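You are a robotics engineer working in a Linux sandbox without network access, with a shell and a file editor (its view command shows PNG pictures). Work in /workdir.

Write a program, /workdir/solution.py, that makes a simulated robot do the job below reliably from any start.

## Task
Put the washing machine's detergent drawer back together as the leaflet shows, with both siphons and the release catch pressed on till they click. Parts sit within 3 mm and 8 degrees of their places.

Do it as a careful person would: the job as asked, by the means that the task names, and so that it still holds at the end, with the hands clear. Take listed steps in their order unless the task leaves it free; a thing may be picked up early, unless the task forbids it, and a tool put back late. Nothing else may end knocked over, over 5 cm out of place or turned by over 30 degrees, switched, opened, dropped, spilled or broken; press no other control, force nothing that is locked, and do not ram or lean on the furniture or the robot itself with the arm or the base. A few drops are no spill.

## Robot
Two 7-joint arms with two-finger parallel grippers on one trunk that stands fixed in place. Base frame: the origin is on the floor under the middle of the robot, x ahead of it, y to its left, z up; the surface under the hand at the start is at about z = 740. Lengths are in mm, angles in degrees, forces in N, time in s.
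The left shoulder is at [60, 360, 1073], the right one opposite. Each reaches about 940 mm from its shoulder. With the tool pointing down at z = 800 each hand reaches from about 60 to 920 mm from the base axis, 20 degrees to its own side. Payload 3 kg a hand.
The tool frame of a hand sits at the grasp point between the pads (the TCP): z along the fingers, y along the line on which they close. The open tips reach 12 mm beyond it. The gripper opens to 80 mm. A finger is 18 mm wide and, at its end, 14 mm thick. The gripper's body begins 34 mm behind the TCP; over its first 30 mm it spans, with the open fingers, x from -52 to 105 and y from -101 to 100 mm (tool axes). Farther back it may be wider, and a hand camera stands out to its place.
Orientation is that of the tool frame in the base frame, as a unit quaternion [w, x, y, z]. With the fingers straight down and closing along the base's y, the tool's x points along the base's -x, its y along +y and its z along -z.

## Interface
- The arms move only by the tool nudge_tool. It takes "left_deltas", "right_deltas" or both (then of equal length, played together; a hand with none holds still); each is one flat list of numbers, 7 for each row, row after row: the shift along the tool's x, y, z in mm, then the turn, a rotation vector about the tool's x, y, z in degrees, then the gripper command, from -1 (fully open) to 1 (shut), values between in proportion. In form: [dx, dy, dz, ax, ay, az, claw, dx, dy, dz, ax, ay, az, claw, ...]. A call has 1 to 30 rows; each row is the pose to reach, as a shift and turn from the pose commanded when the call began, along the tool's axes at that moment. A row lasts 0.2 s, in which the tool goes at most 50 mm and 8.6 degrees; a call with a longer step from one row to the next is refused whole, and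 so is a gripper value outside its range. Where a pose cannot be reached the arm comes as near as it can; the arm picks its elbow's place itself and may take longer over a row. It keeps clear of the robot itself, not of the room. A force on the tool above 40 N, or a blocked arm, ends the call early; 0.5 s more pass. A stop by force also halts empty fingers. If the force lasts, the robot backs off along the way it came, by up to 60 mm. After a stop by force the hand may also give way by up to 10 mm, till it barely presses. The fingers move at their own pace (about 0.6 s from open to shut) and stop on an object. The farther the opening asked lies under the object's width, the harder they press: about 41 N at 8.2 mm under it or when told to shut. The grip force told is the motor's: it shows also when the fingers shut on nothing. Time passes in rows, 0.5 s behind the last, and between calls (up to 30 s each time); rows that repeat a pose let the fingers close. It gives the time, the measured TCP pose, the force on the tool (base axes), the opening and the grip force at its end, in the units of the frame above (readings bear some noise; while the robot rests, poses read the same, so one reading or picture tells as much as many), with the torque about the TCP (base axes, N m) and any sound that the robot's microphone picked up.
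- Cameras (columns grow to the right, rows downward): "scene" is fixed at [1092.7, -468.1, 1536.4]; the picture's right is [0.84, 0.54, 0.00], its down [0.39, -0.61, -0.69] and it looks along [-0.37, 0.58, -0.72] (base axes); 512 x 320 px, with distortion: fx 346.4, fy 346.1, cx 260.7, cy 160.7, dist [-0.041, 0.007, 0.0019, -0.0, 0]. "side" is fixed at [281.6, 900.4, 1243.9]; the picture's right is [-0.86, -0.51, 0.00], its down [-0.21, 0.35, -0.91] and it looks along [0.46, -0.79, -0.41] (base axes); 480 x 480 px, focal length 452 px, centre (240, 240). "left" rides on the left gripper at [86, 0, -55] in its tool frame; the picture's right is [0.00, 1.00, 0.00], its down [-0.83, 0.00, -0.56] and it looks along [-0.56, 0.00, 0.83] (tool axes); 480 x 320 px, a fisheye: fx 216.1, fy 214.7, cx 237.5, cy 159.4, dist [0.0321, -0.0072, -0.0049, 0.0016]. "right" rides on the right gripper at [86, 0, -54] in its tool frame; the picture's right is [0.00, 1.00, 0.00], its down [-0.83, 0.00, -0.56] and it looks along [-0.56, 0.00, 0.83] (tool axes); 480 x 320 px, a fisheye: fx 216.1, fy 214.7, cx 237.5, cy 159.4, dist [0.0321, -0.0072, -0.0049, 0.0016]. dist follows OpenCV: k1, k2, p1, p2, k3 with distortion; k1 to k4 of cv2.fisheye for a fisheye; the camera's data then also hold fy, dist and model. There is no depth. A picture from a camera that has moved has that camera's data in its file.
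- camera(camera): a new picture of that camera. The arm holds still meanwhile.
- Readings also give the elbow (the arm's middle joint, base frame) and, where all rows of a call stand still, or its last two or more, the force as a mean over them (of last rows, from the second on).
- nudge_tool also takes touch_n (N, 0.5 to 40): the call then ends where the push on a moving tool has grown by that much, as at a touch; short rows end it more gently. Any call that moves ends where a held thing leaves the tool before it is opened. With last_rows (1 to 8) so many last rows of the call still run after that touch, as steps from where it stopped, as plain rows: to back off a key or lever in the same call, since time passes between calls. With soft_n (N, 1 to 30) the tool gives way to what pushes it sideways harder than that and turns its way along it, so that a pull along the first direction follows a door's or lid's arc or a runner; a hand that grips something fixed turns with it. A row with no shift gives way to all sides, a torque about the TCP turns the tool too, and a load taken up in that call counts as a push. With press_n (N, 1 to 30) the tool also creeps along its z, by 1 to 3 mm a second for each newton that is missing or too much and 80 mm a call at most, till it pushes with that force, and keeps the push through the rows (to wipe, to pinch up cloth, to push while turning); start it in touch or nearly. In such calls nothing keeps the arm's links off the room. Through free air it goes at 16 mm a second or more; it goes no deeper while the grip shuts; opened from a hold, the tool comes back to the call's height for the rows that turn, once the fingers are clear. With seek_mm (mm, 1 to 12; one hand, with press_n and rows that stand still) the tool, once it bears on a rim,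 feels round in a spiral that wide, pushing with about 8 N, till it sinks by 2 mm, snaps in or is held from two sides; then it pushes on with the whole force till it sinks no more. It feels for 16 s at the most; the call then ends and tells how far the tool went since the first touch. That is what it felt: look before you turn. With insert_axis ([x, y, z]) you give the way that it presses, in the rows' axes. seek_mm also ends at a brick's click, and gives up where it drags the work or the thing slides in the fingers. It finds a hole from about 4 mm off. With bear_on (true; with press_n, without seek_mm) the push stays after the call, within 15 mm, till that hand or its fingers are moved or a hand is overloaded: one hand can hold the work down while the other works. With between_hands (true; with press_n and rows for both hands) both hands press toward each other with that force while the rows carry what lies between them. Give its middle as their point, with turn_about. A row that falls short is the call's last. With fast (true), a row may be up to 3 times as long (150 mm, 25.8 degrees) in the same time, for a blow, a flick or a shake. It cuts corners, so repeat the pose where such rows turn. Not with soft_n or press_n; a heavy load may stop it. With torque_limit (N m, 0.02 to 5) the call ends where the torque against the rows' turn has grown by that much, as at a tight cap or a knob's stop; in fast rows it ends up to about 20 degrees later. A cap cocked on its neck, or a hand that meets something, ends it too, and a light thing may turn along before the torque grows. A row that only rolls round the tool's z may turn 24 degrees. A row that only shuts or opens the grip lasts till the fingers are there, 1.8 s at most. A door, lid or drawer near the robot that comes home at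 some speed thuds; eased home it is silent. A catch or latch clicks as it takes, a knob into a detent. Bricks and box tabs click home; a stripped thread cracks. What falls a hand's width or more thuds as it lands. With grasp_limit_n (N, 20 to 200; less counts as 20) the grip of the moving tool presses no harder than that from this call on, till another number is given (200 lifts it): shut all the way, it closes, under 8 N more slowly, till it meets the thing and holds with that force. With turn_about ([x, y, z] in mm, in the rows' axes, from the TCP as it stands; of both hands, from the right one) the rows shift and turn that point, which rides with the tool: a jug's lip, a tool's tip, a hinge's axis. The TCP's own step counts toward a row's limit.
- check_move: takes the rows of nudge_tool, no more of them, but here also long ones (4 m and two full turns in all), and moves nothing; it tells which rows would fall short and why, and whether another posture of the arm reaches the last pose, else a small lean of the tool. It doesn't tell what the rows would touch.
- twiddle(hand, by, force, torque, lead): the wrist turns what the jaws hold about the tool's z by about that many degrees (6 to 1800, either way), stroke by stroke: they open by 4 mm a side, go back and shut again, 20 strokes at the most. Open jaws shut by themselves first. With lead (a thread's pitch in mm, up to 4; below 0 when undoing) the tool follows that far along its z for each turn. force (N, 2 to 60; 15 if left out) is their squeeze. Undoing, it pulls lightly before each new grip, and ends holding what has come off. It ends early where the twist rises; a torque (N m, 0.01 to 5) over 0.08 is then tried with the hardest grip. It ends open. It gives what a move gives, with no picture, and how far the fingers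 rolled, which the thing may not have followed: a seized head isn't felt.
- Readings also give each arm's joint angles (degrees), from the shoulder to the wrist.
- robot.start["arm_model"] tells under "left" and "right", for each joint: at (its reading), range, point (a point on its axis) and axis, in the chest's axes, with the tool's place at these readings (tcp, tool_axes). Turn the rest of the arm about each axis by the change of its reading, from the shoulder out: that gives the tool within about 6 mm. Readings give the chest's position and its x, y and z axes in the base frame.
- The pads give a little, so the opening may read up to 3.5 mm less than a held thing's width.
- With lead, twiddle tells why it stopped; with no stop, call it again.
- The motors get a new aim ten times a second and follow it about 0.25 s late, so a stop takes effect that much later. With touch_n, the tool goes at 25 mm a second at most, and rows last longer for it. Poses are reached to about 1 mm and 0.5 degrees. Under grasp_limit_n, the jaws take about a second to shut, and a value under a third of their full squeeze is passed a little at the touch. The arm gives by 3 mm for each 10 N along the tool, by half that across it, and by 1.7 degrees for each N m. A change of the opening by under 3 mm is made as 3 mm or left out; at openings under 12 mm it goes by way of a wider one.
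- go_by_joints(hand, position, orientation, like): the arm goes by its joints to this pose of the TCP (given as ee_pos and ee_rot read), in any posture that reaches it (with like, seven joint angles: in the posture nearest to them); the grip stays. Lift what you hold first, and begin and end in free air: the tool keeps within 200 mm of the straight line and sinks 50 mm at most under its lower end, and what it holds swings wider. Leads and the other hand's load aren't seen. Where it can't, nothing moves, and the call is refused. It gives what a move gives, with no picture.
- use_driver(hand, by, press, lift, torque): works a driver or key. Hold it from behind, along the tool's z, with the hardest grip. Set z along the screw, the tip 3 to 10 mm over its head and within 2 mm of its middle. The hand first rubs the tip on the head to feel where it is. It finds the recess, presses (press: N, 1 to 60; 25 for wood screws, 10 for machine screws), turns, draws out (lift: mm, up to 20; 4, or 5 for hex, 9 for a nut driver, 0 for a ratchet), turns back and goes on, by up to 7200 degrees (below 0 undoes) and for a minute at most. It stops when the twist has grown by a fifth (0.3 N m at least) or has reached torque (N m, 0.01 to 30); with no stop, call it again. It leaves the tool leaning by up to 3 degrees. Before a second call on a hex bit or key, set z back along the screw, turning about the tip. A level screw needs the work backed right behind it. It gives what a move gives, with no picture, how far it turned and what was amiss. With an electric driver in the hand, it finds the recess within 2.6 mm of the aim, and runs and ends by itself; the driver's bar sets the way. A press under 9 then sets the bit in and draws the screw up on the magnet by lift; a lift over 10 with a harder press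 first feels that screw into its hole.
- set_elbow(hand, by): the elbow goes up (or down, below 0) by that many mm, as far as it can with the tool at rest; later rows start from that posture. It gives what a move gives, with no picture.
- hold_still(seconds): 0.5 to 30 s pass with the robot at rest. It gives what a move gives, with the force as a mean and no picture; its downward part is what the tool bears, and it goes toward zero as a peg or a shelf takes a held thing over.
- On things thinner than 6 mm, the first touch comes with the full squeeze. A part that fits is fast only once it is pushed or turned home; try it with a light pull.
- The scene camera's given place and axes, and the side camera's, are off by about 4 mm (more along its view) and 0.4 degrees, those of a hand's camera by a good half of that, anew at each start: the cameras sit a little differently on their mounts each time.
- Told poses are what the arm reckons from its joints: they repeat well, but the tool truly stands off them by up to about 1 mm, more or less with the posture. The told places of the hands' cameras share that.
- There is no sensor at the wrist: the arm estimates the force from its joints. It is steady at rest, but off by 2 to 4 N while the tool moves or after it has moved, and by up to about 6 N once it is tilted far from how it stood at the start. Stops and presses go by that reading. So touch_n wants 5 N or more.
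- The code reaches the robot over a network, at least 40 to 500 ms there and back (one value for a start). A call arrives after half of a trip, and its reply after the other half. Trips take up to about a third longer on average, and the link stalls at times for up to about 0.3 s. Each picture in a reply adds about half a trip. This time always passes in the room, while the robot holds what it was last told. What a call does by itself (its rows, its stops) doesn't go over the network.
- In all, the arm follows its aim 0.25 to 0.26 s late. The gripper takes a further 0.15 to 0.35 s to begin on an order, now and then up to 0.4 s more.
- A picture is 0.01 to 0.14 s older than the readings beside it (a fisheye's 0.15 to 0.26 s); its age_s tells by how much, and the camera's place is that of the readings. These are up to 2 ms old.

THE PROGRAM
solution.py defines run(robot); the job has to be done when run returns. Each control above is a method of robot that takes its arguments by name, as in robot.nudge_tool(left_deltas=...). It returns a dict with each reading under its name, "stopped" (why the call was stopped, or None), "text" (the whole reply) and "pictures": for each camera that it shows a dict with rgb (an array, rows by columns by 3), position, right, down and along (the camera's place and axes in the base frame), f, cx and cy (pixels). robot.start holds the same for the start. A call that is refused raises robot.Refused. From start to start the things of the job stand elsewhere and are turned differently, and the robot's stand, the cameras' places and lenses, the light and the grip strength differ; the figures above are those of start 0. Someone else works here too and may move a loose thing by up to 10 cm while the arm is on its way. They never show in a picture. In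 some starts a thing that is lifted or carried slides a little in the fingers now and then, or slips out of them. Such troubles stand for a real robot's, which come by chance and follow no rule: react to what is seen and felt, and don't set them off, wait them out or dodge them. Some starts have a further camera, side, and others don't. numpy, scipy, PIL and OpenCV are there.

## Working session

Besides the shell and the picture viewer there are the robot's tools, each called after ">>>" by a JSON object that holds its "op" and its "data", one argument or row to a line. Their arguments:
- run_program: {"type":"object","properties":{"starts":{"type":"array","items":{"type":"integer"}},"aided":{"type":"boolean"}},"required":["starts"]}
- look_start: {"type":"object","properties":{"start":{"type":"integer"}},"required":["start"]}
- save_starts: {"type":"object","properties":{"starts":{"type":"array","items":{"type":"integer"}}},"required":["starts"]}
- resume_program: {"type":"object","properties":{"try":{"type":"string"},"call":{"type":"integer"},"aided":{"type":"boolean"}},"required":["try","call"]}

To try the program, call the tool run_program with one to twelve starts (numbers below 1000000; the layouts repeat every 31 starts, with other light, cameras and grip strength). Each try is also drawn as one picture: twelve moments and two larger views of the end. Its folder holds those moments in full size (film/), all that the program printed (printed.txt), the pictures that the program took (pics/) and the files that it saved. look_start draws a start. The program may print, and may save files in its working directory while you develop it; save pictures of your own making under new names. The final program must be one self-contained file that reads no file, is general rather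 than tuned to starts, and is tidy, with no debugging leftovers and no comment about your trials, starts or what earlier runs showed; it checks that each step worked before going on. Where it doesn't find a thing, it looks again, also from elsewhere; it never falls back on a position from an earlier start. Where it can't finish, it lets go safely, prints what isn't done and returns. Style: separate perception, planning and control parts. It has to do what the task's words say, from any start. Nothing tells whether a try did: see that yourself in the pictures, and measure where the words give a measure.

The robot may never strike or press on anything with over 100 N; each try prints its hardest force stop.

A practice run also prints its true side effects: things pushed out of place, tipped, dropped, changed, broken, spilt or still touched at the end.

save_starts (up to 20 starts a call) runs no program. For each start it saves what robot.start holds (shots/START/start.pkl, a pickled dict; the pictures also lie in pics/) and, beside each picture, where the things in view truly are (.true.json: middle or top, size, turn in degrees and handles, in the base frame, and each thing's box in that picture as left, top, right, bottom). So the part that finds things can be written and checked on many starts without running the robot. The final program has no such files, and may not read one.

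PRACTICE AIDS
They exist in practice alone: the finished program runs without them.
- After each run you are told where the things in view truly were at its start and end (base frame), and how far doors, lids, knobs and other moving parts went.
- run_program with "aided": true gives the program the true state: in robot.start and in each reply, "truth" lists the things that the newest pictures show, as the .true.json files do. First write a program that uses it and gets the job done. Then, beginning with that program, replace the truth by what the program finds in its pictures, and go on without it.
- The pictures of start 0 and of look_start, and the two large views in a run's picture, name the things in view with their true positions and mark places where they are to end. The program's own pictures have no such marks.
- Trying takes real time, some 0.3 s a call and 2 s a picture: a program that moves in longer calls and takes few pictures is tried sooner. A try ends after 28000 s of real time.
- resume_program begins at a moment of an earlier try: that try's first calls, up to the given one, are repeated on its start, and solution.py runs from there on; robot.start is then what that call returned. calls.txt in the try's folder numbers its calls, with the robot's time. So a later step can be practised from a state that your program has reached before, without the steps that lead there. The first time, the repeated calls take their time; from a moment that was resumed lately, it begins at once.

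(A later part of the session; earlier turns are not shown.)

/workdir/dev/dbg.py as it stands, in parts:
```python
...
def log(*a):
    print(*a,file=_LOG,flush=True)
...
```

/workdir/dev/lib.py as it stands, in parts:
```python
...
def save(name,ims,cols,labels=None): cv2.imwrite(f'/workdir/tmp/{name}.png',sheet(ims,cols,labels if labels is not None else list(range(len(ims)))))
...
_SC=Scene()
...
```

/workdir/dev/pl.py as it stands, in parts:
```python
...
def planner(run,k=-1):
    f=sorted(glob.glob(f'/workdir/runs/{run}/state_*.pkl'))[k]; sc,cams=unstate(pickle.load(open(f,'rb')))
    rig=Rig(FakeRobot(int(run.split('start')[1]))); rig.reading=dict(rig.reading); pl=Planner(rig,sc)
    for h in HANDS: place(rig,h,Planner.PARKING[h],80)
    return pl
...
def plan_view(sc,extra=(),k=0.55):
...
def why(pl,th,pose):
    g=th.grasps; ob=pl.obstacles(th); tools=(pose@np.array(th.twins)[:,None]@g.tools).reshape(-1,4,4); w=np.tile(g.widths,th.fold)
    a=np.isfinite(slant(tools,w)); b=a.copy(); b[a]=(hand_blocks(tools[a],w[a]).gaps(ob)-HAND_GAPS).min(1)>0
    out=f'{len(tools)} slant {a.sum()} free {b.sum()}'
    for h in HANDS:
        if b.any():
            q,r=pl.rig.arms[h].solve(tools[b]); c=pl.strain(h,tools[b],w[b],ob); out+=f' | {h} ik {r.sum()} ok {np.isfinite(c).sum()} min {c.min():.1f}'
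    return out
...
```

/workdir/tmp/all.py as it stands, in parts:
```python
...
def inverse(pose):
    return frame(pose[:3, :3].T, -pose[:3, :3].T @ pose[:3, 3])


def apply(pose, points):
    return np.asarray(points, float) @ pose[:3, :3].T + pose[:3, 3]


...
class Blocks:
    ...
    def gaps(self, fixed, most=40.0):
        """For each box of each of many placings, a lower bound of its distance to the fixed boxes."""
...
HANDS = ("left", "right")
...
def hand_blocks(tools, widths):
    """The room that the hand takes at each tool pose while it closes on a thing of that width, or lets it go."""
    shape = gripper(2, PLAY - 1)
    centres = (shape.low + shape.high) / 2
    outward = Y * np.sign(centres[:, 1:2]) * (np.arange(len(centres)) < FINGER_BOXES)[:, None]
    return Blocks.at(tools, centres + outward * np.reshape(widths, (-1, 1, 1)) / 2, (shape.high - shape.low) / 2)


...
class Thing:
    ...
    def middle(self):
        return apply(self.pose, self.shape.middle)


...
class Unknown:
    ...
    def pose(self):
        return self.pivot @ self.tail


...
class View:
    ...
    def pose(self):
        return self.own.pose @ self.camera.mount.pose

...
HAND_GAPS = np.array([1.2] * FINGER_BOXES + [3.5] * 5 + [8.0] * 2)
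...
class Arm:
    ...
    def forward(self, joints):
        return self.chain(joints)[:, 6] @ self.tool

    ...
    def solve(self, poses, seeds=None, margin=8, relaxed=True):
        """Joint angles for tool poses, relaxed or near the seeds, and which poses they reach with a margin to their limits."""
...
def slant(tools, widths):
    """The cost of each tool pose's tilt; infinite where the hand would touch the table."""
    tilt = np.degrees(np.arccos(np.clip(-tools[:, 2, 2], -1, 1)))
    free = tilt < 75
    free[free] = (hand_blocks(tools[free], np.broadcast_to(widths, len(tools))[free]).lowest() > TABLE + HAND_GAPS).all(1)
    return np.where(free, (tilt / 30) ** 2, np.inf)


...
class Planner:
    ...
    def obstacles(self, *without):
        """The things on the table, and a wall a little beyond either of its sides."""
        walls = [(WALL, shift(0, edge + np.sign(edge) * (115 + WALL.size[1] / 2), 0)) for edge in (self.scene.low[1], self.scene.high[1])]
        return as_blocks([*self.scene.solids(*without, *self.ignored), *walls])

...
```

>>> {"op": "run_program", "data": {
  "starts": [86,87,88,89,90,91,92,93,94,95,96,97],
  "aided": true
}}

```text
start 86: the program ran to its end; ended at 1461 s after 636 calls; force stops 0; side effects: none; picture: runs/017_start86/film.png
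truly, at the start (base frame, mm): detergent drawer shell middle [743.0, 29.0, 760.0], turned -98.0 degrees; liquid gate middle [731.0, -208.0, 774.0], turned -124.0 degrees; fluff sieve middle [693.0, -266.0, 774.0], turned -124.0 degrees; tab basket middle [892.0, -207.0, 767.0], turned -166.0 degrees; siphon cover middle [838.0, 311.0, 750.0], turned -105.0 degrees; front panel middle [831.0, 504.0, 773.0], turned -178.0 degrees; blue siphon middle [867.0, -18.0, 749.0], turned 134.0 degrees; green siphon middle [613.0, 69.0, 749.0], turned -110.0 degrees; release catch middle [731.0, -420.0, 751.0], turned 45.0 degrees; slotted block middle [712.0, -237.0, 750.0], turned -124.0 degrees
truly, at the end (base frame, mm): detergent drawer shell middle [525.0, -17.0, 760.0], turned -143.0 degrees; liquid gate middle [491.0, 19.0, 772.0], turned -143.0 degrees; fluff sieve middle [483.0, -111.0, 772.0], turned 37.0 degrees; tab basket middle [616.0, -10.0, 771.0], turned 37.0 degrees; siphon cover middle [543.0, -3.0, 784.0], turned -143.0 degrees; front panel middle [629.0, 62.0, 774.0], turned -143.0 degrees; blue siphon middle [867.0, -18.0, 749.0], turned 134.0 degrees; green siphon middle [507.0, -30.0, 759.0], turned 59.0 degrees; release catch middle [446.0, -77.0, 779.0], turned 37.0 degrees
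GAVE UP blue siphon no hand can take the blue siphon to its place
The drawer is put together.

start 87: the program ran to its end; ended at 1368 s after 715 calls; force stops 0; side effects: none; picture: runs/017_start87/film.png
truly, at the start (base frame, mm): detergent drawer shell middle [716.0, -49.0, 760.0], turned 26.0 degrees; liquid gate middle [774.0, -334.0, 774.0], turned -79.0 degrees; fluff sieve middle [787.0, -402.0, 774.0], turned -79.0 degrees; tab basket middle [568.0, -250.0, 767.0], turned -78.0 degrees; siphon cover middle [754.0, 406.0, 750.0], turned -2.0 degrees; front panel middle [692.0, 215.0, 773.0], turned 175.0 degrees; blue siphon middle [784.0, 335.0, 749.0], turned 166.0 degrees; green siphon middle [568.0, -346.0, 749.0], turned 138.0 degrees; release catch middle [902.0, -264.0, 751.0], turned 23.0 degrees; slotted block middle [780.0, -368.0, 750.0], turned -79.0 degrees
truly, at the end (base frame, mm): detergent drawer shell middle [533.0, -42.0, 760.0], turned -5.0 degrees; liquid gate middle [535.0, -91.0, 772.0], turned 175.0 degrees; fluff sieve middle [985.0, -254.0, 768.0], turned -69.0 degrees; tab basket middle [462.0, 13.0, 771.0], turned -4.0 degrees; siphon cover middle [510.0, -39.0, 784.0], turned -4.0 degrees; front panel middle [403.0, -31.0, 774.0], turned -5.0 degrees; blue siphon middle [466.0, -36.0, 759.0], turned -71.0 degrees; green siphon middle [555.0, -43.0, 759.0], turned -172.0 degrees; release catch middle [632.0, -50.0, 779.0], turned 176.0 degrees
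GAVE UP sieve no hand can take the sieve to its place
The drawer is put together.

start 88: the program ran to its end; ended at 1461 s after 756 calls; force stops 0; side effects: none; picture: runs/017_start88/film.png
truly, at the start (base frame, mm): detergent drawer shell middle [612.0, 48.0, 760.0], turned 90.0 degrees; liquid gate middle [780.0, -185.0, 774.0], turned -90.0 degrees; fluff sieve middle [780.0, -255.0, 774.0], turned -90.0 degrees; tab basket middle [769.0, -108.0, 767.0], turned -97.0 degrees; siphon cover middle [641.0, 254.0, 750.0], turned 7.0 degrees; front panel middle [570.0, 463.0, 773.0], turned -11.0 degrees; blue siphon middle [637.0, 364.0, 749.0], turned -67.0 degrees; green siphon middle [687.0, -152.0, 749.0], turned 177.0 degrees; release catch middle [851.0, -286.0, 751.0], turned -15.0 degrees; slotted block middle [780.0, -220.0, 750.0], turned -90.0 degrees
truly, at the end (base frame, mm): detergent drawer shell middle [523.0, -7.0, 760.0], turned 80.0 degrees; liquid gate middle [573.0, -9.0, 772.0], turned -100.0 degrees; fluff sieve middle [491.0, 91.0, 772.0], turned -100.0 degrees; tab basket middle [461.0, -72.0, 771.0], turned -100.0 degrees; siphon cover middle [519.0, -29.0, 784.0], turned -100.0 degrees; front panel middle [500.0, -135.0, 774.0], turned 80.0 degrees; blue siphon middle [511.0, -73.0, 759.0], turned -168.0 degrees; green siphon middle [527.0, 15.0, 759.0], turned 113.0 degrees; release catch middle [541.0, 92.0, 779.0], turned 80.0 degrees
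The drawer is put together.

start 89: the program ran to its end; ended at 2035 s after 850 calls; force stops 0; side effects: none; picture: runs/017_start89/film.png
truly, at the start (base frame, mm): detergent drawer shell middle [581.0, -17.0, 760.0], turned 169.0 degrees; liquid gate middle [865.0, -309.0, 774.0], turned -126.0 degrees; fluff sieve middle [824.0, -365.0, 774.0], turned -126.0 degrees; tab basket middle [859.0, -560.0, 767.0], turned 159.0 degrees; siphon cover middle [860.0, 380.0, 750.0], turned 117.0 degrees; front panel middle [557.0, 322.0, 773.0], turned 106.0 degrees; blue siphon middle [642.0, 242.0, 749.0], turned -88.0 degrees; green siphon middle [821.0, -115.0, 749.0], turned 141.0 degrees; release catch middle [626.0, -286.0, 751.0], turned -39.0 degrees
truly, at the end (base frame, mm): detergent drawer shell middle [519.0, 15.0, 760.0], turned 95.0 degrees; liquid gate middle [919.0, -308.0, 747.0], turned 39.0 degrees; fluff sieve middle [639.0, -259.0, 745.0], turned 149.0 degrees; tab basket middle [475.0, -64.0, 771.0], turned 95.0 degrees; siphon cover middle [520.0, -7.0, 784.0], turned -85.0 degrees; front panel middle [529.0, -115.0, 774.0], turned 95.0 degrees; blue siphon middle [524.0, -53.0, 759.0], turned 163.0 degrees; green siphon middle [517.0, 37.0, 759.0], turned 26.0 degrees; release catch middle [575.0, -28.0, 757.0], turned -29.0 degrees
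GAVE UP release catch no hand can take the release catch to its place
GAVE UP sieve the sieve is not where it was
GAVE UP gate no hand can take the gate to its place
The drawer is put together.

start 90: the program ran to its end; ended at 1003 s after 545 calls; force stops 0; side effects: none; picture: runs/017_start90/film.png
truly, at the start (base frame, mm): detergent drawer shell middle [649.0, -91.0, 760.0], turned 85.0 degrees; liquid gate middle [792.0, -106.0, 774.0], turned -93.0 degrees; fluff sieve middle [788.0, -176.0, 774.0], turned -93.0 degrees; tab basket middle [884.0, -326.0, 767.0], turned 67.0 degrees; siphon cover middle [825.0, 375.0, 750.0], turned 63.0 degrees; front panel middle [549.0, 427.0, 773.0], turned 147.0 degrees; blue siphon middle [753.0, 208.0, 749.0], turned -121.0 degrees; green siphon middle [869.0, -37.0, 749.0], turned -137.0 degrees; release catch middle [483.0, -198.0, 751.0], turned -57.0 degrees; slotted block middle [790.0, -141.0, 750.0], turned -93.0 degrees
truly, at the end (base frame, mm): detergent drawer shell middle [500.0, 54.0, 760.0], turned 100.0 degrees; liquid gate middle [890.0, -129.0, 745.0], turned 95.0 degrees; fluff sieve middle [436.0, 135.0, 772.0], turned 100.0 degrees; tab basket middle [465.0, -29.0, 771.0], turned -80.0 degrees; siphon cover middle [505.0, 32.0, 784.0], turned -80.0 degrees; front panel middle [523.0, -74.0, 774.0], turned 100.0 degrees; blue siphon middle [513.0, -13.0, 759.0], turned 79.0 degrees; green siphon middle [869.0, -37.0, 749.0], turned -137.0 degrees; release catch middle [482.0, 152.0, 779.0], turned -80.0 degrees
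GAVE UP green siphon no hand can take the green siphon to its place
GAVE UP gate no hand can take the gate to its place
The drawer is put together.

start 91: the program crashed; ended at 829 s after 380 calls; force stops 0; side effects: soap cover is still touched; picture: runs/017_start91/film.png
truly, at the start (base frame, mm): detergent drawer shell middle [665.0, 226.0, 760.0], turned 37.0 degrees; liquid gate middle [823.0, -92.0, 774.0], turned -118.0 degrees; fluff sieve middle [790.0, -154.0, 774.0], turned -118.0 degrees; tab basket middle [602.0, -279.0, 767.0], turned -161.0 degrees; siphon cover middle [857.0, 270.0, 750.0], turned -90.0 degrees; front panel middle [657.0, 513.0, 773.0], turned 74.0 degrees; blue siphon middle [854.0, 398.0, 749.0], turned 110.0 degrees; green siphon middle [681.0, -8.0, 749.0], turned -50.0 degrees; release catch middle [727.0, -362.0, 751.0], turned -160.0 degrees; slotted block middle [806.0, -123.0, 750.0], turned -118.0 degrees
truly, at the end (base frame, mm): detergent drawer shell middle [499.0, 33.0, 760.0], turned 83.0 degrees; liquid gate middle [823.0, -92.0, 774.0], turned -118.0 degrees; fluff sieve middle [790.0, -154.0, 774.0], turned -118.0 degrees; tab basket middle [602.0, -279.0, 767.0], turned -161.0 degrees; siphon cover middle [507.0, 9.0, 918.0], turned 92.0 degrees; front panel middle [657.0, 513.0, 773.0], turned 74.0 degrees; blue siphon middle [932.0, 425.0, 749.0], turned -137.0 degrees; green siphon middle [502.0, 55.0, 759.0], turned 61.0 degrees; release catch middle [727.0, -362.0, 751.0], turned -160.0 degrees; slotted block middle [806.0, -123.0, 750.0], turned -118.0 degrees; drawer leaflet middle [1022.0, 92.0, 873.0], turned -91.0 degrees
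GAVE UP blue siphon no hand can take the blue siphon to its place
GAVE UP cover the shell and the cover don't show clearly
Traceback (most recent call last):
  File "solution.py", line 2083, in run
    try: job.run()
         ~~~~~~~^^
  File "solution.py", line 1988, in run
    if not self.persist(lambda: self.advance(part), lambda: part in scene.seated):
           ~~~~~~~~~~~~^^^^^^^^^^^^^^^^^^^^^^^^^^^^^^^^^^^^^^^^^^^^^^^^^^^^^^^^^^
  File "solution.py", line 2111, in _persist2
    _persist(self,self.withdraw,self.clear,2)
    ~~~~~~~~^^^^^^^^^^^^^^^^^^^^^^^^^^^^^^^^^
  File "solution.py", line 1978, in persist
    step()
    ~~~~^^
  File "solution.py", line 1965, in withdraw
    self.put_down(self.planner.choose_way(self.hold, aside=True).pose)
                  ~~~~~~~~~~~~~~~~~~~~~~~^^^^^^^^^^^^^^^^^^^^^^^
  File "solution.py", line 2058, in g
    try: r=f(self,*a,**k)
           ~^^^^^^^^^^^^^
  File "solution.py", line 1419, in choose_way
    way = self._onward(hold.thing, hold.hand, inverse(hold.grasp)[None], np.array([hold.width]), np.zeros(1), origin, aside)
  File "solution.py", line 1366, in _onward
    seats = self.scene.shell.pose @ thing.seat @ np.array(thing.twins)
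            ~~~~~~~~~~~~~~~~~~~~~~^~~~~~~~~~~~
ValueError: matmul: Input operand 0 does not have enough dimensions (has 0, gufunc core with signature (n?,k),(k,m?)->(n?,m?) requires 1)

start 92: the program ran to its end; ended at 1446 s after 709 calls; force stops 0; side effects: none; picture: runs/017_start92/film.png
truly, at the start (base frame, mm): detergent drawer shell middle [657.0, 15.0, 760.0], turned 13.0 degrees; liquid gate middle [812.0, -159.0, 774.0], turned -114.0 degrees; fluff sieve middle [783.0, -222.0, 774.0], turned -114.0 degrees; tab basket middle [817.0, -420.0, 767.0], turned 150.0 degrees; siphon cover middle [539.0, 378.0, 750.0], turned 109.0 degrees; front panel middle [698.0, 364.0, 773.0], turned 5.0 degrees; blue siphon middle [535.0, 165.0, 749.0], turned 118.0 degrees; green siphon middle [658.0, -297.0, 749.0], turned -37.0 degrees; release catch middle [709.0, -231.0, 751.0], turned 107.0 degrees; slotted block middle [797.0, -190.0, 750.0], turned -114.0 degrees
truly, at the end (base frame, mm): detergent drawer shell middle [534.0, -62.0, 760.0], turned 13.0 degrees; liquid gate middle [551.0, -108.0, 772.0], turned 13.0 degrees; fluff sieve middle [612.0, 7.0, 772.0], turned -167.0 degrees; tab basket middle [450.0, -32.0, 771.0], turned -166.0 degrees; siphon cover middle [513.0, -67.0, 784.0], turned 13.0 degrees; front panel middle [408.0, -91.0, 774.0], turned 13.0 degrees; blue siphon middle [469.0, -77.0, 759.0], turned 170.0 degrees; green siphon middle [556.0, -57.0, 759.0], turned -9.0 degrees; release catch middle [632.0, -39.0, 779.0], turned -167.0 degrees
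The drawer is put together.

start 93: the program ran to its end; ended at 1398 s after 685 calls; force stops 0; side effects: none; picture: runs/017_start93/film.png
truly, at the start (base frame, mm): detergent drawer shell middle [635.0, 102.0, 760.0], turned 53.0 degrees; liquid gate middle [793.0, -187.0, 774.0], turned -87.0 degrees; fluff sieve middle [797.0, -256.0, 774.0], turned -87.0 degrees; tab basket middle [735.0, -95.0, 767.0], turned -4.0 degrees; siphon cover middle [852.0, 434.0, 750.0], turned 12.0 degrees; front panel middle [660.0, 330.0, 773.0], turned -123.0 degrees; blue siphon middle [873.0, 58.0, 749.0], turned -135.0 degrees; green siphon middle [670.0, -240.0, 749.0], turned 70.0 degrees; release catch middle [658.0, -181.0, 751.0], turned -128.0 degrees; slotted block middle [795.0, -221.0, 750.0], turned -87.0 degrees
truly, at the end (base frame, mm): detergent drawer shell middle [518.0, -6.0, 760.0], turned 66.0 degrees; liquid gate middle [564.0, -20.0, 772.0], turned 66.0 degrees; fluff sieve middle [509.0, 97.0, 772.0], turned 66.0 degrees; tab basket middle [443.0, -56.0, 771.0], turned 66.0 degrees; siphon cover middle [508.0, -27.0, 784.0], turned 67.0 degrees; front panel middle [466.0, -126.0, 774.0], turned 66.0 degrees; blue siphon middle [881.0, 48.0, 749.0], turned -45.0 degrees; green siphon middle [527.0, 14.0, 759.0], turned 136.0 degrees; release catch middle [558.0, 85.0, 779.0], turned -113.0 degrees
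GAVE UP blue siphon no hand can take the blue siphon to its place
The drawer is put together.

start 94: the program ran to its end; ended at 1822 s after 1003 calls; force stops 0; side effects: soap gate on the floor; picture: runs/017_start94/film.png
truly, at the start (base frame, mm): detergent drawer shell middle [540.0, -203.0, 760.0], turned -79.0 degrees; liquid gate middle [817.0, -219.0, 774.0], turned -79.0 degrees; fluff sieve middle [830.0, -288.0, 774.0], turned -79.0 degrees; tab basket middle [583.0, -527.0, 767.0], turned 99.0 degrees; siphon cover middle [793.0, 231.0, 750.0], turned 173.0 degrees; front panel middle [512.0, 266.0, 773.0], turned 71.0 degrees; blue siphon middle [643.0, 171.0, 749.0], turned -166.0 degrees; green siphon middle [764.0, 107.0, 749.0], turned 77.0 degrees; release catch middle [725.0, -166.0, 751.0], turned -122.0 degrees; slotted block middle [823.0, -253.0, 750.0], turned -79.0 degrees
truly, at the end (base frame, mm): detergent drawer shell middle [476.0, -140.0, 760.0], turned -96.0 degrees; liquid gate middle [362.0, -235.0, 5.0], turned -49.0 degrees; fluff sieve middle [523.0, -193.0, 770.0], turned -6.0 degrees; tab basket middle [533.0, -69.0, 771.0], turned 84.0 degrees; siphon cover middle [478.0, -117.0, 784.0], turned -96.0 degrees; front panel middle [489.0, -10.0, 774.0], turned -96.0 degrees; blue siphon middle [483.0, -73.0, 759.0], turned 15.0 degrees; green siphon middle [474.0, -162.0, 759.0], turned -109.0 degrees; release catch middle [466.0, -239.0, 779.0], turned -96.0 degrees
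GAVE UP gate the gate is not to be seen
The drawer is put together.

start 95: the program ran to its end; ended at 1157 s after 634 calls; force stops 0; side effects: none; picture: runs/017_start95/film.png
truly, at the start (base frame, mm): detergent drawer shell middle [740.0, 71.0, 760.0], turned 170.0 degrees; liquid gate middle [803.0, -88.0, 774.0], turned -81.0 degrees; fluff sieve middle [814.0, -157.0, 774.0], turned -81.0 degrees; tab basket middle [650.0, -374.0, 767.0], turned -113.0 degrees; siphon cover middle [756.0, 360.0, 750.0], turned -99.0 degrees; front panel middle [529.0, 434.0, 773.0], turned -105.0 degrees; blue siphon middle [873.0, 255.0, 749.0], turned 58.0 degrees; green siphon middle [609.0, -195.0, 749.0], turned 61.0 degrees; release catch middle [540.0, -15.0, 751.0], turned 79.0 degrees; slotted block middle [808.0, -123.0, 750.0], turned -81.0 degrees
truly, at the end (base frame, mm): detergent drawer shell middle [506.0, 164.0, 760.0], turned -175.0 degrees; liquid gate middle [496.0, 212.0, 772.0], turned 5.0 degrees; fluff sieve middle [421.0, 107.0, 772.0], turned 5.0 degrees; tab basket middle [586.0, 122.0, 771.0], turned 5.0 degrees; siphon cover middle [528.0, 166.0, 784.0], turned -175.0 degrees; front panel middle [636.0, 175.0, 774.0], turned -175.0 degrees; blue siphon middle [574.0, 170.0, 759.0], turned -77.0 degrees; green siphon middle [484.0, 162.0, 759.0], turned -18.0 degrees; release catch middle [407.0, 155.0, 779.0], turned -175.0 degrees
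The drawer is put together.

start 96: the program ran to its end; ended at 2018 s after 1129 calls; force stops 0; side effects: none; picture: runs/017_start96/film.png
truly, at the start (base frame, mm): detergent drawer shell middle [736.0, 7.0, 760.0], turned 45.0 degrees; liquid gate middle [777.0, -277.0, 774.0], turned -74.0 degrees; fluff sieve middle [797.0, -344.0, 774.0], turned -74.0 degrees; tab basket middle [567.0, -270.0, 767.0], turned -141.0 degrees; siphon cover middle [828.0, 292.0, 750.0], turned 21.0 degrees; front panel middle [693.0, 455.0, 773.0], turned 155.0 degrees; blue siphon middle [673.0, 260.0, 749.0], turned 6.0 degrees; green siphon middle [682.0, -379.0, 749.0], turned 4.0 degrees; release catch middle [839.0, -182.0, 751.0], turned 12.0 degrees
truly, at the end (base frame, mm): detergent drawer shell middle [519.0, 16.0, 760.0], turned 90.0 degrees; liquid gate middle [568.0, 22.0, 772.0], turned -90.0 degrees; fluff sieve middle [475.0, 97.0, 770.0], turned -164.0 degrees; tab basket middle [470.0, -60.0, 771.0], turned -89.0 degrees; siphon cover middle [519.0, -7.0, 784.0], turned 90.0 degrees; front panel middle [520.0, -114.0, 774.0], turned 90.0 degrees; blue siphon middle [519.0, -52.0, 759.0], turned 114.0 degrees; green siphon middle [519.0, 38.0, 759.0], turned -69.0 degrees; release catch middle [519.0, 116.0, 779.0], turned 91.0 degrees
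GAVE UP sieve the sieve lies otherwise than it seemed
The drawer is put together.

start 97: the program ran to its end; ended at 1673 s after 794 calls; force stops 0; side effects: none; picture: runs/017_start97/film.png
truly, at the start (base frame, mm): detergent drawer shell middle [633.0, 205.0, 760.0], turned 47.0 degrees; liquid gate middle [737.0, -111.0, 774.0], turned -113.0 degrees; fluff sieve middle [709.0, -176.0, 774.0], turned -113.0 degrees; tab basket middle [637.0, -11.0, 767.0], turned -117.0 degrees; siphon cover middle [842.0, 338.0, 750.0], turned 82.0 degrees; front panel middle [611.0, 539.0, 773.0], turned -62.0 degrees; blue siphon middle [695.0, 449.0, 749.0], turned -152.0 degrees; green siphon middle [785.0, 18.0, 749.0], turned -21.0 degrees; release catch middle [829.0, -58.0, 751.0], turned 67.0 degrees; slotted block middle [723.0, -143.0, 750.0], turned -113.0 degrees
truly, at the end (base frame, mm): detergent drawer shell middle [460.0, 56.0, 760.0], turned 92.0 degrees; liquid gate middle [509.0, 64.0, 772.0], turned -88.0 degrees; fluff sieve middle [407.0, 145.0, 772.0], turned 92.0 degrees; tab basket middle [414.0, -21.0, 771.0], turned 92.0 degrees; siphon cover middle [461.0, 32.0, 784.0], turned 92.0 degrees; front panel middle [465.0, -74.0, 774.0], turned 92.0 degrees; blue siphon middle [462.0, -12.0, 759.0], turned 159.0 degrees; green siphon middle [459.0, 78.0, 759.0], turned -9.0 degrees; release catch middle [456.0, 155.0, 779.0], turned 92.0 degrees
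The drawer is put together.
```

```bash
cd /workdir && cat > dev/t41.py <<'EOF'
exec(open('/workdir/dev/pl.py').read().split("if __name__")[0])
import re
def at_giveup(run,name):
    n=0
    for l in open(f'/workdir/runs/{run}/log.txt'):
        m=re.match(r'\s+\[(\d+)\]',l)
        if m: n=int(m[1])
        if l.startswith('## GAVE UP '+name): break
    fs=sorted(glob.glob(f'/workdir/runs/{run}/state_*.pkl')); k=max(i for i,x in enumerate(fs) if int(x[-8:-4])<=n)
    pl=planner(run,k); sc=pl.scene; th=sc.by[name]; sc.parts=[th]+[p for p in catalogue_parts if p is not th]
    return pl,sc,th
catalogue_parts=list(_SC.parts)
if __name__=='__main__':
  ims=[]; labs=[]
  for run,name in [('017_start86','blue siphon'),('017_start90','green siphon'),('017_start93','blue siphon'),('017_start91','blue siphon'),('017_start87','sieve'),('017_start89','gate'),('017_start90','gate'),('016_start83','sieve'),('017_start89','release catch')]:
    pl,sc,th=at_giveup(run,name)
    print(run,name,th.middle,np.degrees(np.arccos(th.pose[2,2])).round(),'leaflet',sc.leaflet.pose[:2,3],'dist',[np.linalg.norm(th.middle[:2]-pl.rig.arms[h].shoulder[:2]).round() for h in HANDS],'\n  here',why(pl,th,th.pose))
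    ims.append(plan_view(sc,[(th.shape,th.pose,'x')],0.36)); labs.append(run[-2:]+name)
  save('a',ims,3,labs)
EOF
python dev/t41.py
```

```text
017_start86 blue siphon [865.85 -17.09 749.45] 90.0 leaflet [948.31  85.01] dist [np.float64(890.0), np.float64(876.0)] 
  here 11520 slant 576 free 382 | left ik 0 ok 0 min inf | right ik 0 ok 0 min inf
017_start90 green siphon [869.6  -38.19 749.  ] 90.0 leaflet [938.92  -3.1 ] dist [np.float64(902.0), np.float64(871.0)] 
  here 11520 slant 532 free 18 | left ik 0 ok 0 min inf | right ik 0 ok 0 min inf
017_start93 blue siphon [881.06  48.32 748.  ] 90.0 leaflet [952.24 104.93] dist [np.float64(878.0), np.float64(917.0)] 
  here 11520 slant 392 free 192 | left ik 0 ok 0 min inf | right ik 0 ok 0 min inf
017_start91 blue siphon [931.28 423.51 750.44] 83.0 leaflet [924.02  94.13] dist [np.float64(874.0), np.float64(1172.0)] 
  here 11520 slant 120 free 120 | left ik 0 ok 0 min inf | right ik 0 ok 0 min inf
017_start87 sieve [ 991.9  -251.88  775.19] 101.0 leaflet [958.64 -29.96] dist [np.float64(1115.0), np.float64(938.0)] 
  here 4740 slant 1092 free 30 | left ik 0 ok 0 min inf | right ik 0 ok 0 min inf
017_start89 gate [ 917.15 -307.47  746.75] 88.0 leaflet [982.49 -83.1 ] dist [np.float64(1086.0), np.float64(859.0)] 
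  here 4740 slant 68 free 0
017_start90 gate [ 889.53 -130.08  743.76] 85.0 leaflet [938.92  -3.1 ] dist [np.float64(963.0), np.float64(861.0)] 
  here 4740 slant 54 free 0
016_start83 sieve [ 910.08 -183.22  744.43] 85.0 leaflet [948.86  99.31] dist [np.float64(1009.0), np.float64(868.0)] 
  here 4740 slant 64 free 18 | left ik 0 ok 0 min inf | right ik 0 ok 0 min inf
017_start89 release catch [573.72 -29.53 755.57] 15.0 leaflet [982.49 -83.1 ] dist [np.float64(645.0), np.float64(611.0)] 
  here 3224 slant 592 free 0
```

View /workdir/tmp/a.png

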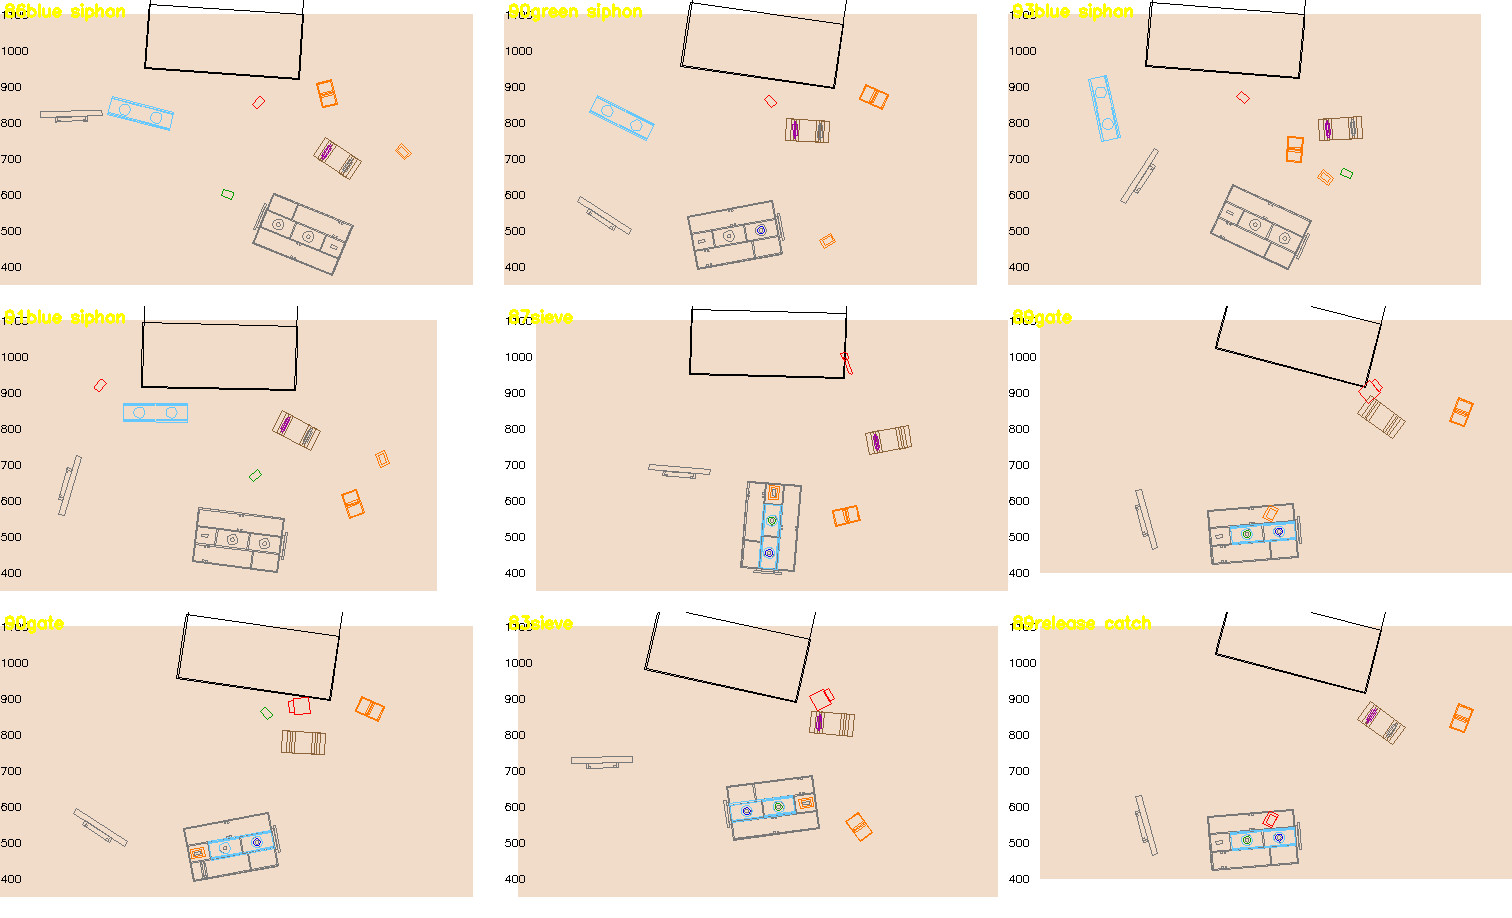

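```bash
cd /workdir && cat > dev/t42.py <<'EOF'
exec(open('/workdir/dev/t41.py').read().split("if __name__")[0])
for run,name in [('017_start86','blue siphon'),('017_start90','green siphon'),('017_start93','blue siphon'),('017_start91','blue siphon'),('016_start83','sieve')]:
    pl,sc,th=at_giveup(run,name)
    for h in HANDS:
        arm=pl.rig.arms[h]
        if np.linalg.norm(th.middle[:2]-arm.shoulder[:2])>900: continue
        S,E,W=arm.points[[1,3,5]]; w=apply(inverse(arm.tool),W); L=np.linalg.norm(E-S)+np.linalg.norm(W-E)
        g=th.grasps; tools=(th.pose@np.array(th.twins)[:,None]@g.tools).reshape(-1,4,4); wd=np.tile(g.widths,th.fold)
        a=np.isfinite(slant(tools,wd)); b=a.copy(); b[a]=(hand_blocks(tools[a],wd[a]).gaps(pl.obstacles(th))-HAND_GAPS).min(1)>0
        def need(T):
            s=np.einsum('nji,nj->ni',T[:,:3,:3],S-T[:,:3,3]); return np.hypot(np.hypot(s[:,0],s[:,1])-np.hypot(*w[:2]),s[:,2]-w[2])
        tl=np.degrees(np.arccos(-tools[:,2,2]))
        out=f'{run[-2:]} {h} L {L:.0f} w {w} '
        for lab,m in (('all',tl<80),('slant',a),('free',b)):
            n=need(tools[m]); k=n.argmin(); out+=f'| {lab} {n[k]:.0f} tilt {tl[m][k]:.0f} w{wd[m][k]:.0f} '
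        print(out)
        k=np.flatnonzero(b)[np.argsort(need(tools[b]))[:2]]; q,r=arm.solve(tools[k],margin=1); print('   ',q.round(),r,np.linalg.norm(arm.forward(q)[:,:3,3]-tools[k][:,:3,3],axis=1))
print(arm.limits.T)
EOF
python dev/t42.py
```

```text
Traceback (most recent call last):
  File "/workdir/dev/t42.py", line 1, in <module>
    exec(open('/workdir/dev/t41.py').read().split("if __name__")[0])
    ~~~~^^^^^^^^^^^^^^^^^^^^^^^^^^^^^^^^^^^^^^^^^^^^^^^^^^^^^^^^^^^^
  File "<string>", line 1
    exec(open('/workdir/dev/pl.py').read().split("
                                                 ^
SyntaxError: unterminated string literal (detected at line 1)
```

```bash
cd /workdir && python - <<'EOF'
s=open('dev/t41.py').read(); open('dev/gu.py','w').write(s[:s.rindex("if __name__")])
EOF
sed -i "1s/.*/exec(open('\/workdir\/dev\/gu.py').read())/" dev/t42.py && python dev/t42.py
```

```text
86 left L 719 w [  84.03   26.06 -206.95] | all 705 tilt 80 w19 | slant 711 tilt 40 w19 | free 711 tilt 40 w19 
    [[  12.   85.   26.   44.   -7.   18. -208.]
 [  12.   85.   26.   44.   -7.   18. -208.]] [False False] [0.04 0.04]
86 right L 719 w [  83.63  -27.24 -207.04] | all 697 tilt 48 w19 | slant 703 tilt 45 w29 | free 703 tilt 45 w29 
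    [[   3.   87.   38.   50.  -22.   11. -208.]
 [   3.   87.   38.   50.  -22.   11. -208.]] [False False] [0.03 0.03]
90 right L 719 w [  85.5  -20.7 -207. ] | all 688 tilt 60 w19 | slant 695 tilt 40 w19 | free 726 tilt 20 w19 
    [[  18.   89.    7.   27.    2.   48. -207.]
 [  18.   89.    7.   27.    2.   48. -207.]] [False False] [27.97 27.97]
93 left L 719 w [  87.48    9.28 -206.96] | all 699 tilt 52 w19 | slant 723 tilt 30 w29 | free 723 tilt 30 w29 
    [[ 16.  90.  12.  27.   6.  38. -35.]
 [ 16.  90.  12.  27.   6.  38. -35.]] [False False] [21.09 21.09]
91 left L 719 w [  87.75    6.07 -206.92] | all 692 tilt 77 w19 | slant 777 tilt 16 w29 | free 777 tilt 16 w29 
    [[   1.   93.  -15.   27.   -0.   69. -131.]
 [   1.   93.  -15.   27.   -0.   69.   49.]] [False False] [171.47 171.33]
83 right L 719 w [  86.66  -14.93 -206.97] | all 695 tilt 50 w57 | slant 771 tilt 45 w32 | free 802 tilt 5 w32 
    [[ 9. 93.  4. 27. -0. 77. 69.]
 [ 9. 93.  4. 27. -0. 76. 69.]] [False False] [212.15 212.55]
[[-164.  -99. -164.    6. -164.  -33. -209.]
 [ 164.   99.  164.  174.  164.  179.  119.]]
```

```bash
cd /workdir && W=250 ./lg 017_start94 | awk '/DROP sieve/{p=1} p' | grep -v "^-- doubts\|^== advance\|^== line_up\|^-- sightings\|^== find\|^== pick" | head -42 | sed -E 's/\[[-0-9. ]+\] \[[-0-9. ]+\]\)/)/g' | cut -c1-240
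```

```text
## DROP sieve [521.5 -227.6 846.4 y-94.4 t0.2]
!! SETBACK the sieve slipped out of the fingers
-- scrutinise (sieve (v103 v104 v105)) -> True (<-16 c0.30 e0.21> <11 c0.51 e0.32> <17 c0.52 e0.35>) [784.4 -223.6 755.5 y-80.4 t79.0] err [284.01 -26.24 -8.99] tilt 55
-- choose_grasp (sieve) -> (Hold(right sieve w12) [784.4 -223.6 755.5 y-80.4 t79.0] [0.0 0.0 0.0 y0.0 t0.0])
-- track (sieve v106) -> True (<1 c0.24 e0.60> <2 c0.37 e0.28>) [783.2 -223.9 755.5 y-80.0 t78.9] err [282.79 -26.36 -9.05] tilt 55
-- track (sieve v107) -> True (<0 c0.19 e0.58> <5 c0.44 e0.00>) [782.9 -224.8 755.3 y-79.2 t78.9] err [282.43 -26.85 -9.19] tilt 55
!! SETBACK the fingers missed the sieve
-- scrutinise (sieve (v110 v111 v112)) -> True (<56 c0.52 e0.00> <-16 c0.30 e0.51>) [816.9 -219.3 746.1 y101.3 t5.1] err [289.23 -28.79 4.45] tilt 55
-- choose_grasp (sieve) -> (Hold(right sieve w32) [816.9 -219.3 746.1 y-78.7 t5.1] [0.0 0.0 0.0 y-12.0 t0.0])
-- track (sieve v113) -> False (<71 c0.55 e0.26> <68 c0.56 e0.21>) [816.9 -219.3 746.1 y-78.7 t5.1] err [289.23 -28.79 4.45] tilt 55
!! SETBACK the sieve is not where it was
-- scrutinise (sieve (v116 v117 v118)) -> True (<111 c0.60 e0.00> <36 c0.41 e0.48> <34 c0.41 e0.33>) [817.7 -218.6 745.8 y100.8 t5.5] err [289.68 -28.38 4.13] tilt 55
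-- choose_grasp (sieve) -> (Hold(right sieve w32) [817.7 -218.6 745.8 y100.8 t5.5] [0.0 0.0 0.0 y-12.0 t0.0])
-- track (sieve v119) -> True (<90 c0.58 e0.30> <89 c0.58 e0.31>) [817.7 -218.8 745.4 y99.8 t5.5] err [289.69 -28.55 3.77] tilt 55
-- track (sieve v120) -> True (<173 c0.55 e0.32> <172 c0.55 e0.34>) [816.9 -218.0 745.6 y99.4 t5.5] err [288.86 -27.76 3.96] tilt 55
-- choose_way (Hold(right sieve w32)) -> Way(0.7 [522.0 -227.4 742.7 y85.4 t0.0] True None)
== insert ([522.0 -227.4 742.7 y85.4 t0.0])
-- gauge (Hold(right sieve w32) (v121 v122)) -> True ((0.35 0.38) ((0.34 245 ) (0.63 1190 ) [ 1. 0. -1.3 0. 0.1 -0. ])) [521.9 -226.8 796.7 y85
-- gauge (Hold(right sieve w32) (v123 v124)) -> True ((0.35 0.37) ((0.31 246 ) (0.64 1136 ) [ 1.2 0.1 -1.6 0. 0. 0. ])) [522.3 -227.7 784.9 y85.1
== push_home ([85.0 49.0 3.7 y180.0 t0.0] 3)
-- push_home ([85.0 49.0 3.7 y180.0 t0.0] 3) -> True (-0.08)
-- misfit (sieve (v125 v126)) -> (1.16 0.73) ((0.38 0.26 0.19 0.30 0.21 0.17 0.16 0.22 0.17 0.17 0.16 0.16) ((0.38 169 ) (0.54 1164 ))) [520
-- choose_grasp (gate) -> (Hold(right gate w12) [815.9 -219.2 746.0 y-78.0 t0.0] [0.0 0.0 0.0 y0.0 t0.0])
-- track (gate v127) -> True (<-361 c0.00 e0.34> <-132 c0.00 e0.24>) [815.8 -218.8 746.0 y-77.8 t0.0] err [296.81 9.23 1.49] tilt 0
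-- track (gate v128) -> False (<-581 c0.00 e0.26> <-185 c0.00 e0.03>) [815.8 -218.8 746.0 y-77.8 t0.0] err [296.81 9.23 1.49] tilt 0
-- track (gate v129) -> True (<-358 c0.00 e0.34> <-135 c0.00 e0.24>) [815.7 -218.7 746.0 y-77.6 t0.0] err [296.69 9.27 1.48] tilt 0
!! SETBACK the fingers missed the gate
-- scrutinise (gate (v142 v143 v144)) -> True (<2749 c0.73 e0.36> <2749 c0.73 e0.36>) [517.5 -227.3 746.0 y84.0 t0.0] err [-1.52 0.75 1.52] tilt 0
-- choose_grasp (gate) -> (Hold(left gate w12) [517.5 -227.3 746.0 y84.0 t0.0] [0.0 0.0 0.0 y0.0 t12.0])
-- track (gate v145) -> True (<705 c0.95 e0.39> <676 c0.97 e0.24>) [518.2 -227.5 746.1 y84.4 t0.0] err [-0.75 0.46 1.64] tilt 0
-- track (gate v146) -> True (<932 c0.96 e0.30> <929 c0.97 e0.31>) [518.3 -227.3 746.1 y84.8 t0.0] err [-0.71 0.7 1.58] tilt 0
-- choose_way (Hold(left gate w12)) -> Way(0.1 [430.9 -135.2 745.0 y-95.0 t0.3] True None)
== insert ([430.9 -135.2 745.0 y-95.0 t0.3])
## DROP gate [438.5 -145.8 846.7 y-79.5 t1.4]
!! SETBACK the gate slipped out of the fingers
!! SETBACK the gate is not to be seen
!! SETBACK the gate is not to be seen
!! SETBACK the gate is not to be seen
!! SETBACK the gate is not to be seen
!! SETBACK the gate is not to be seen
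!! SETBACK the gate is not to be seen
!! SETBACK the gate is not to be seen
```

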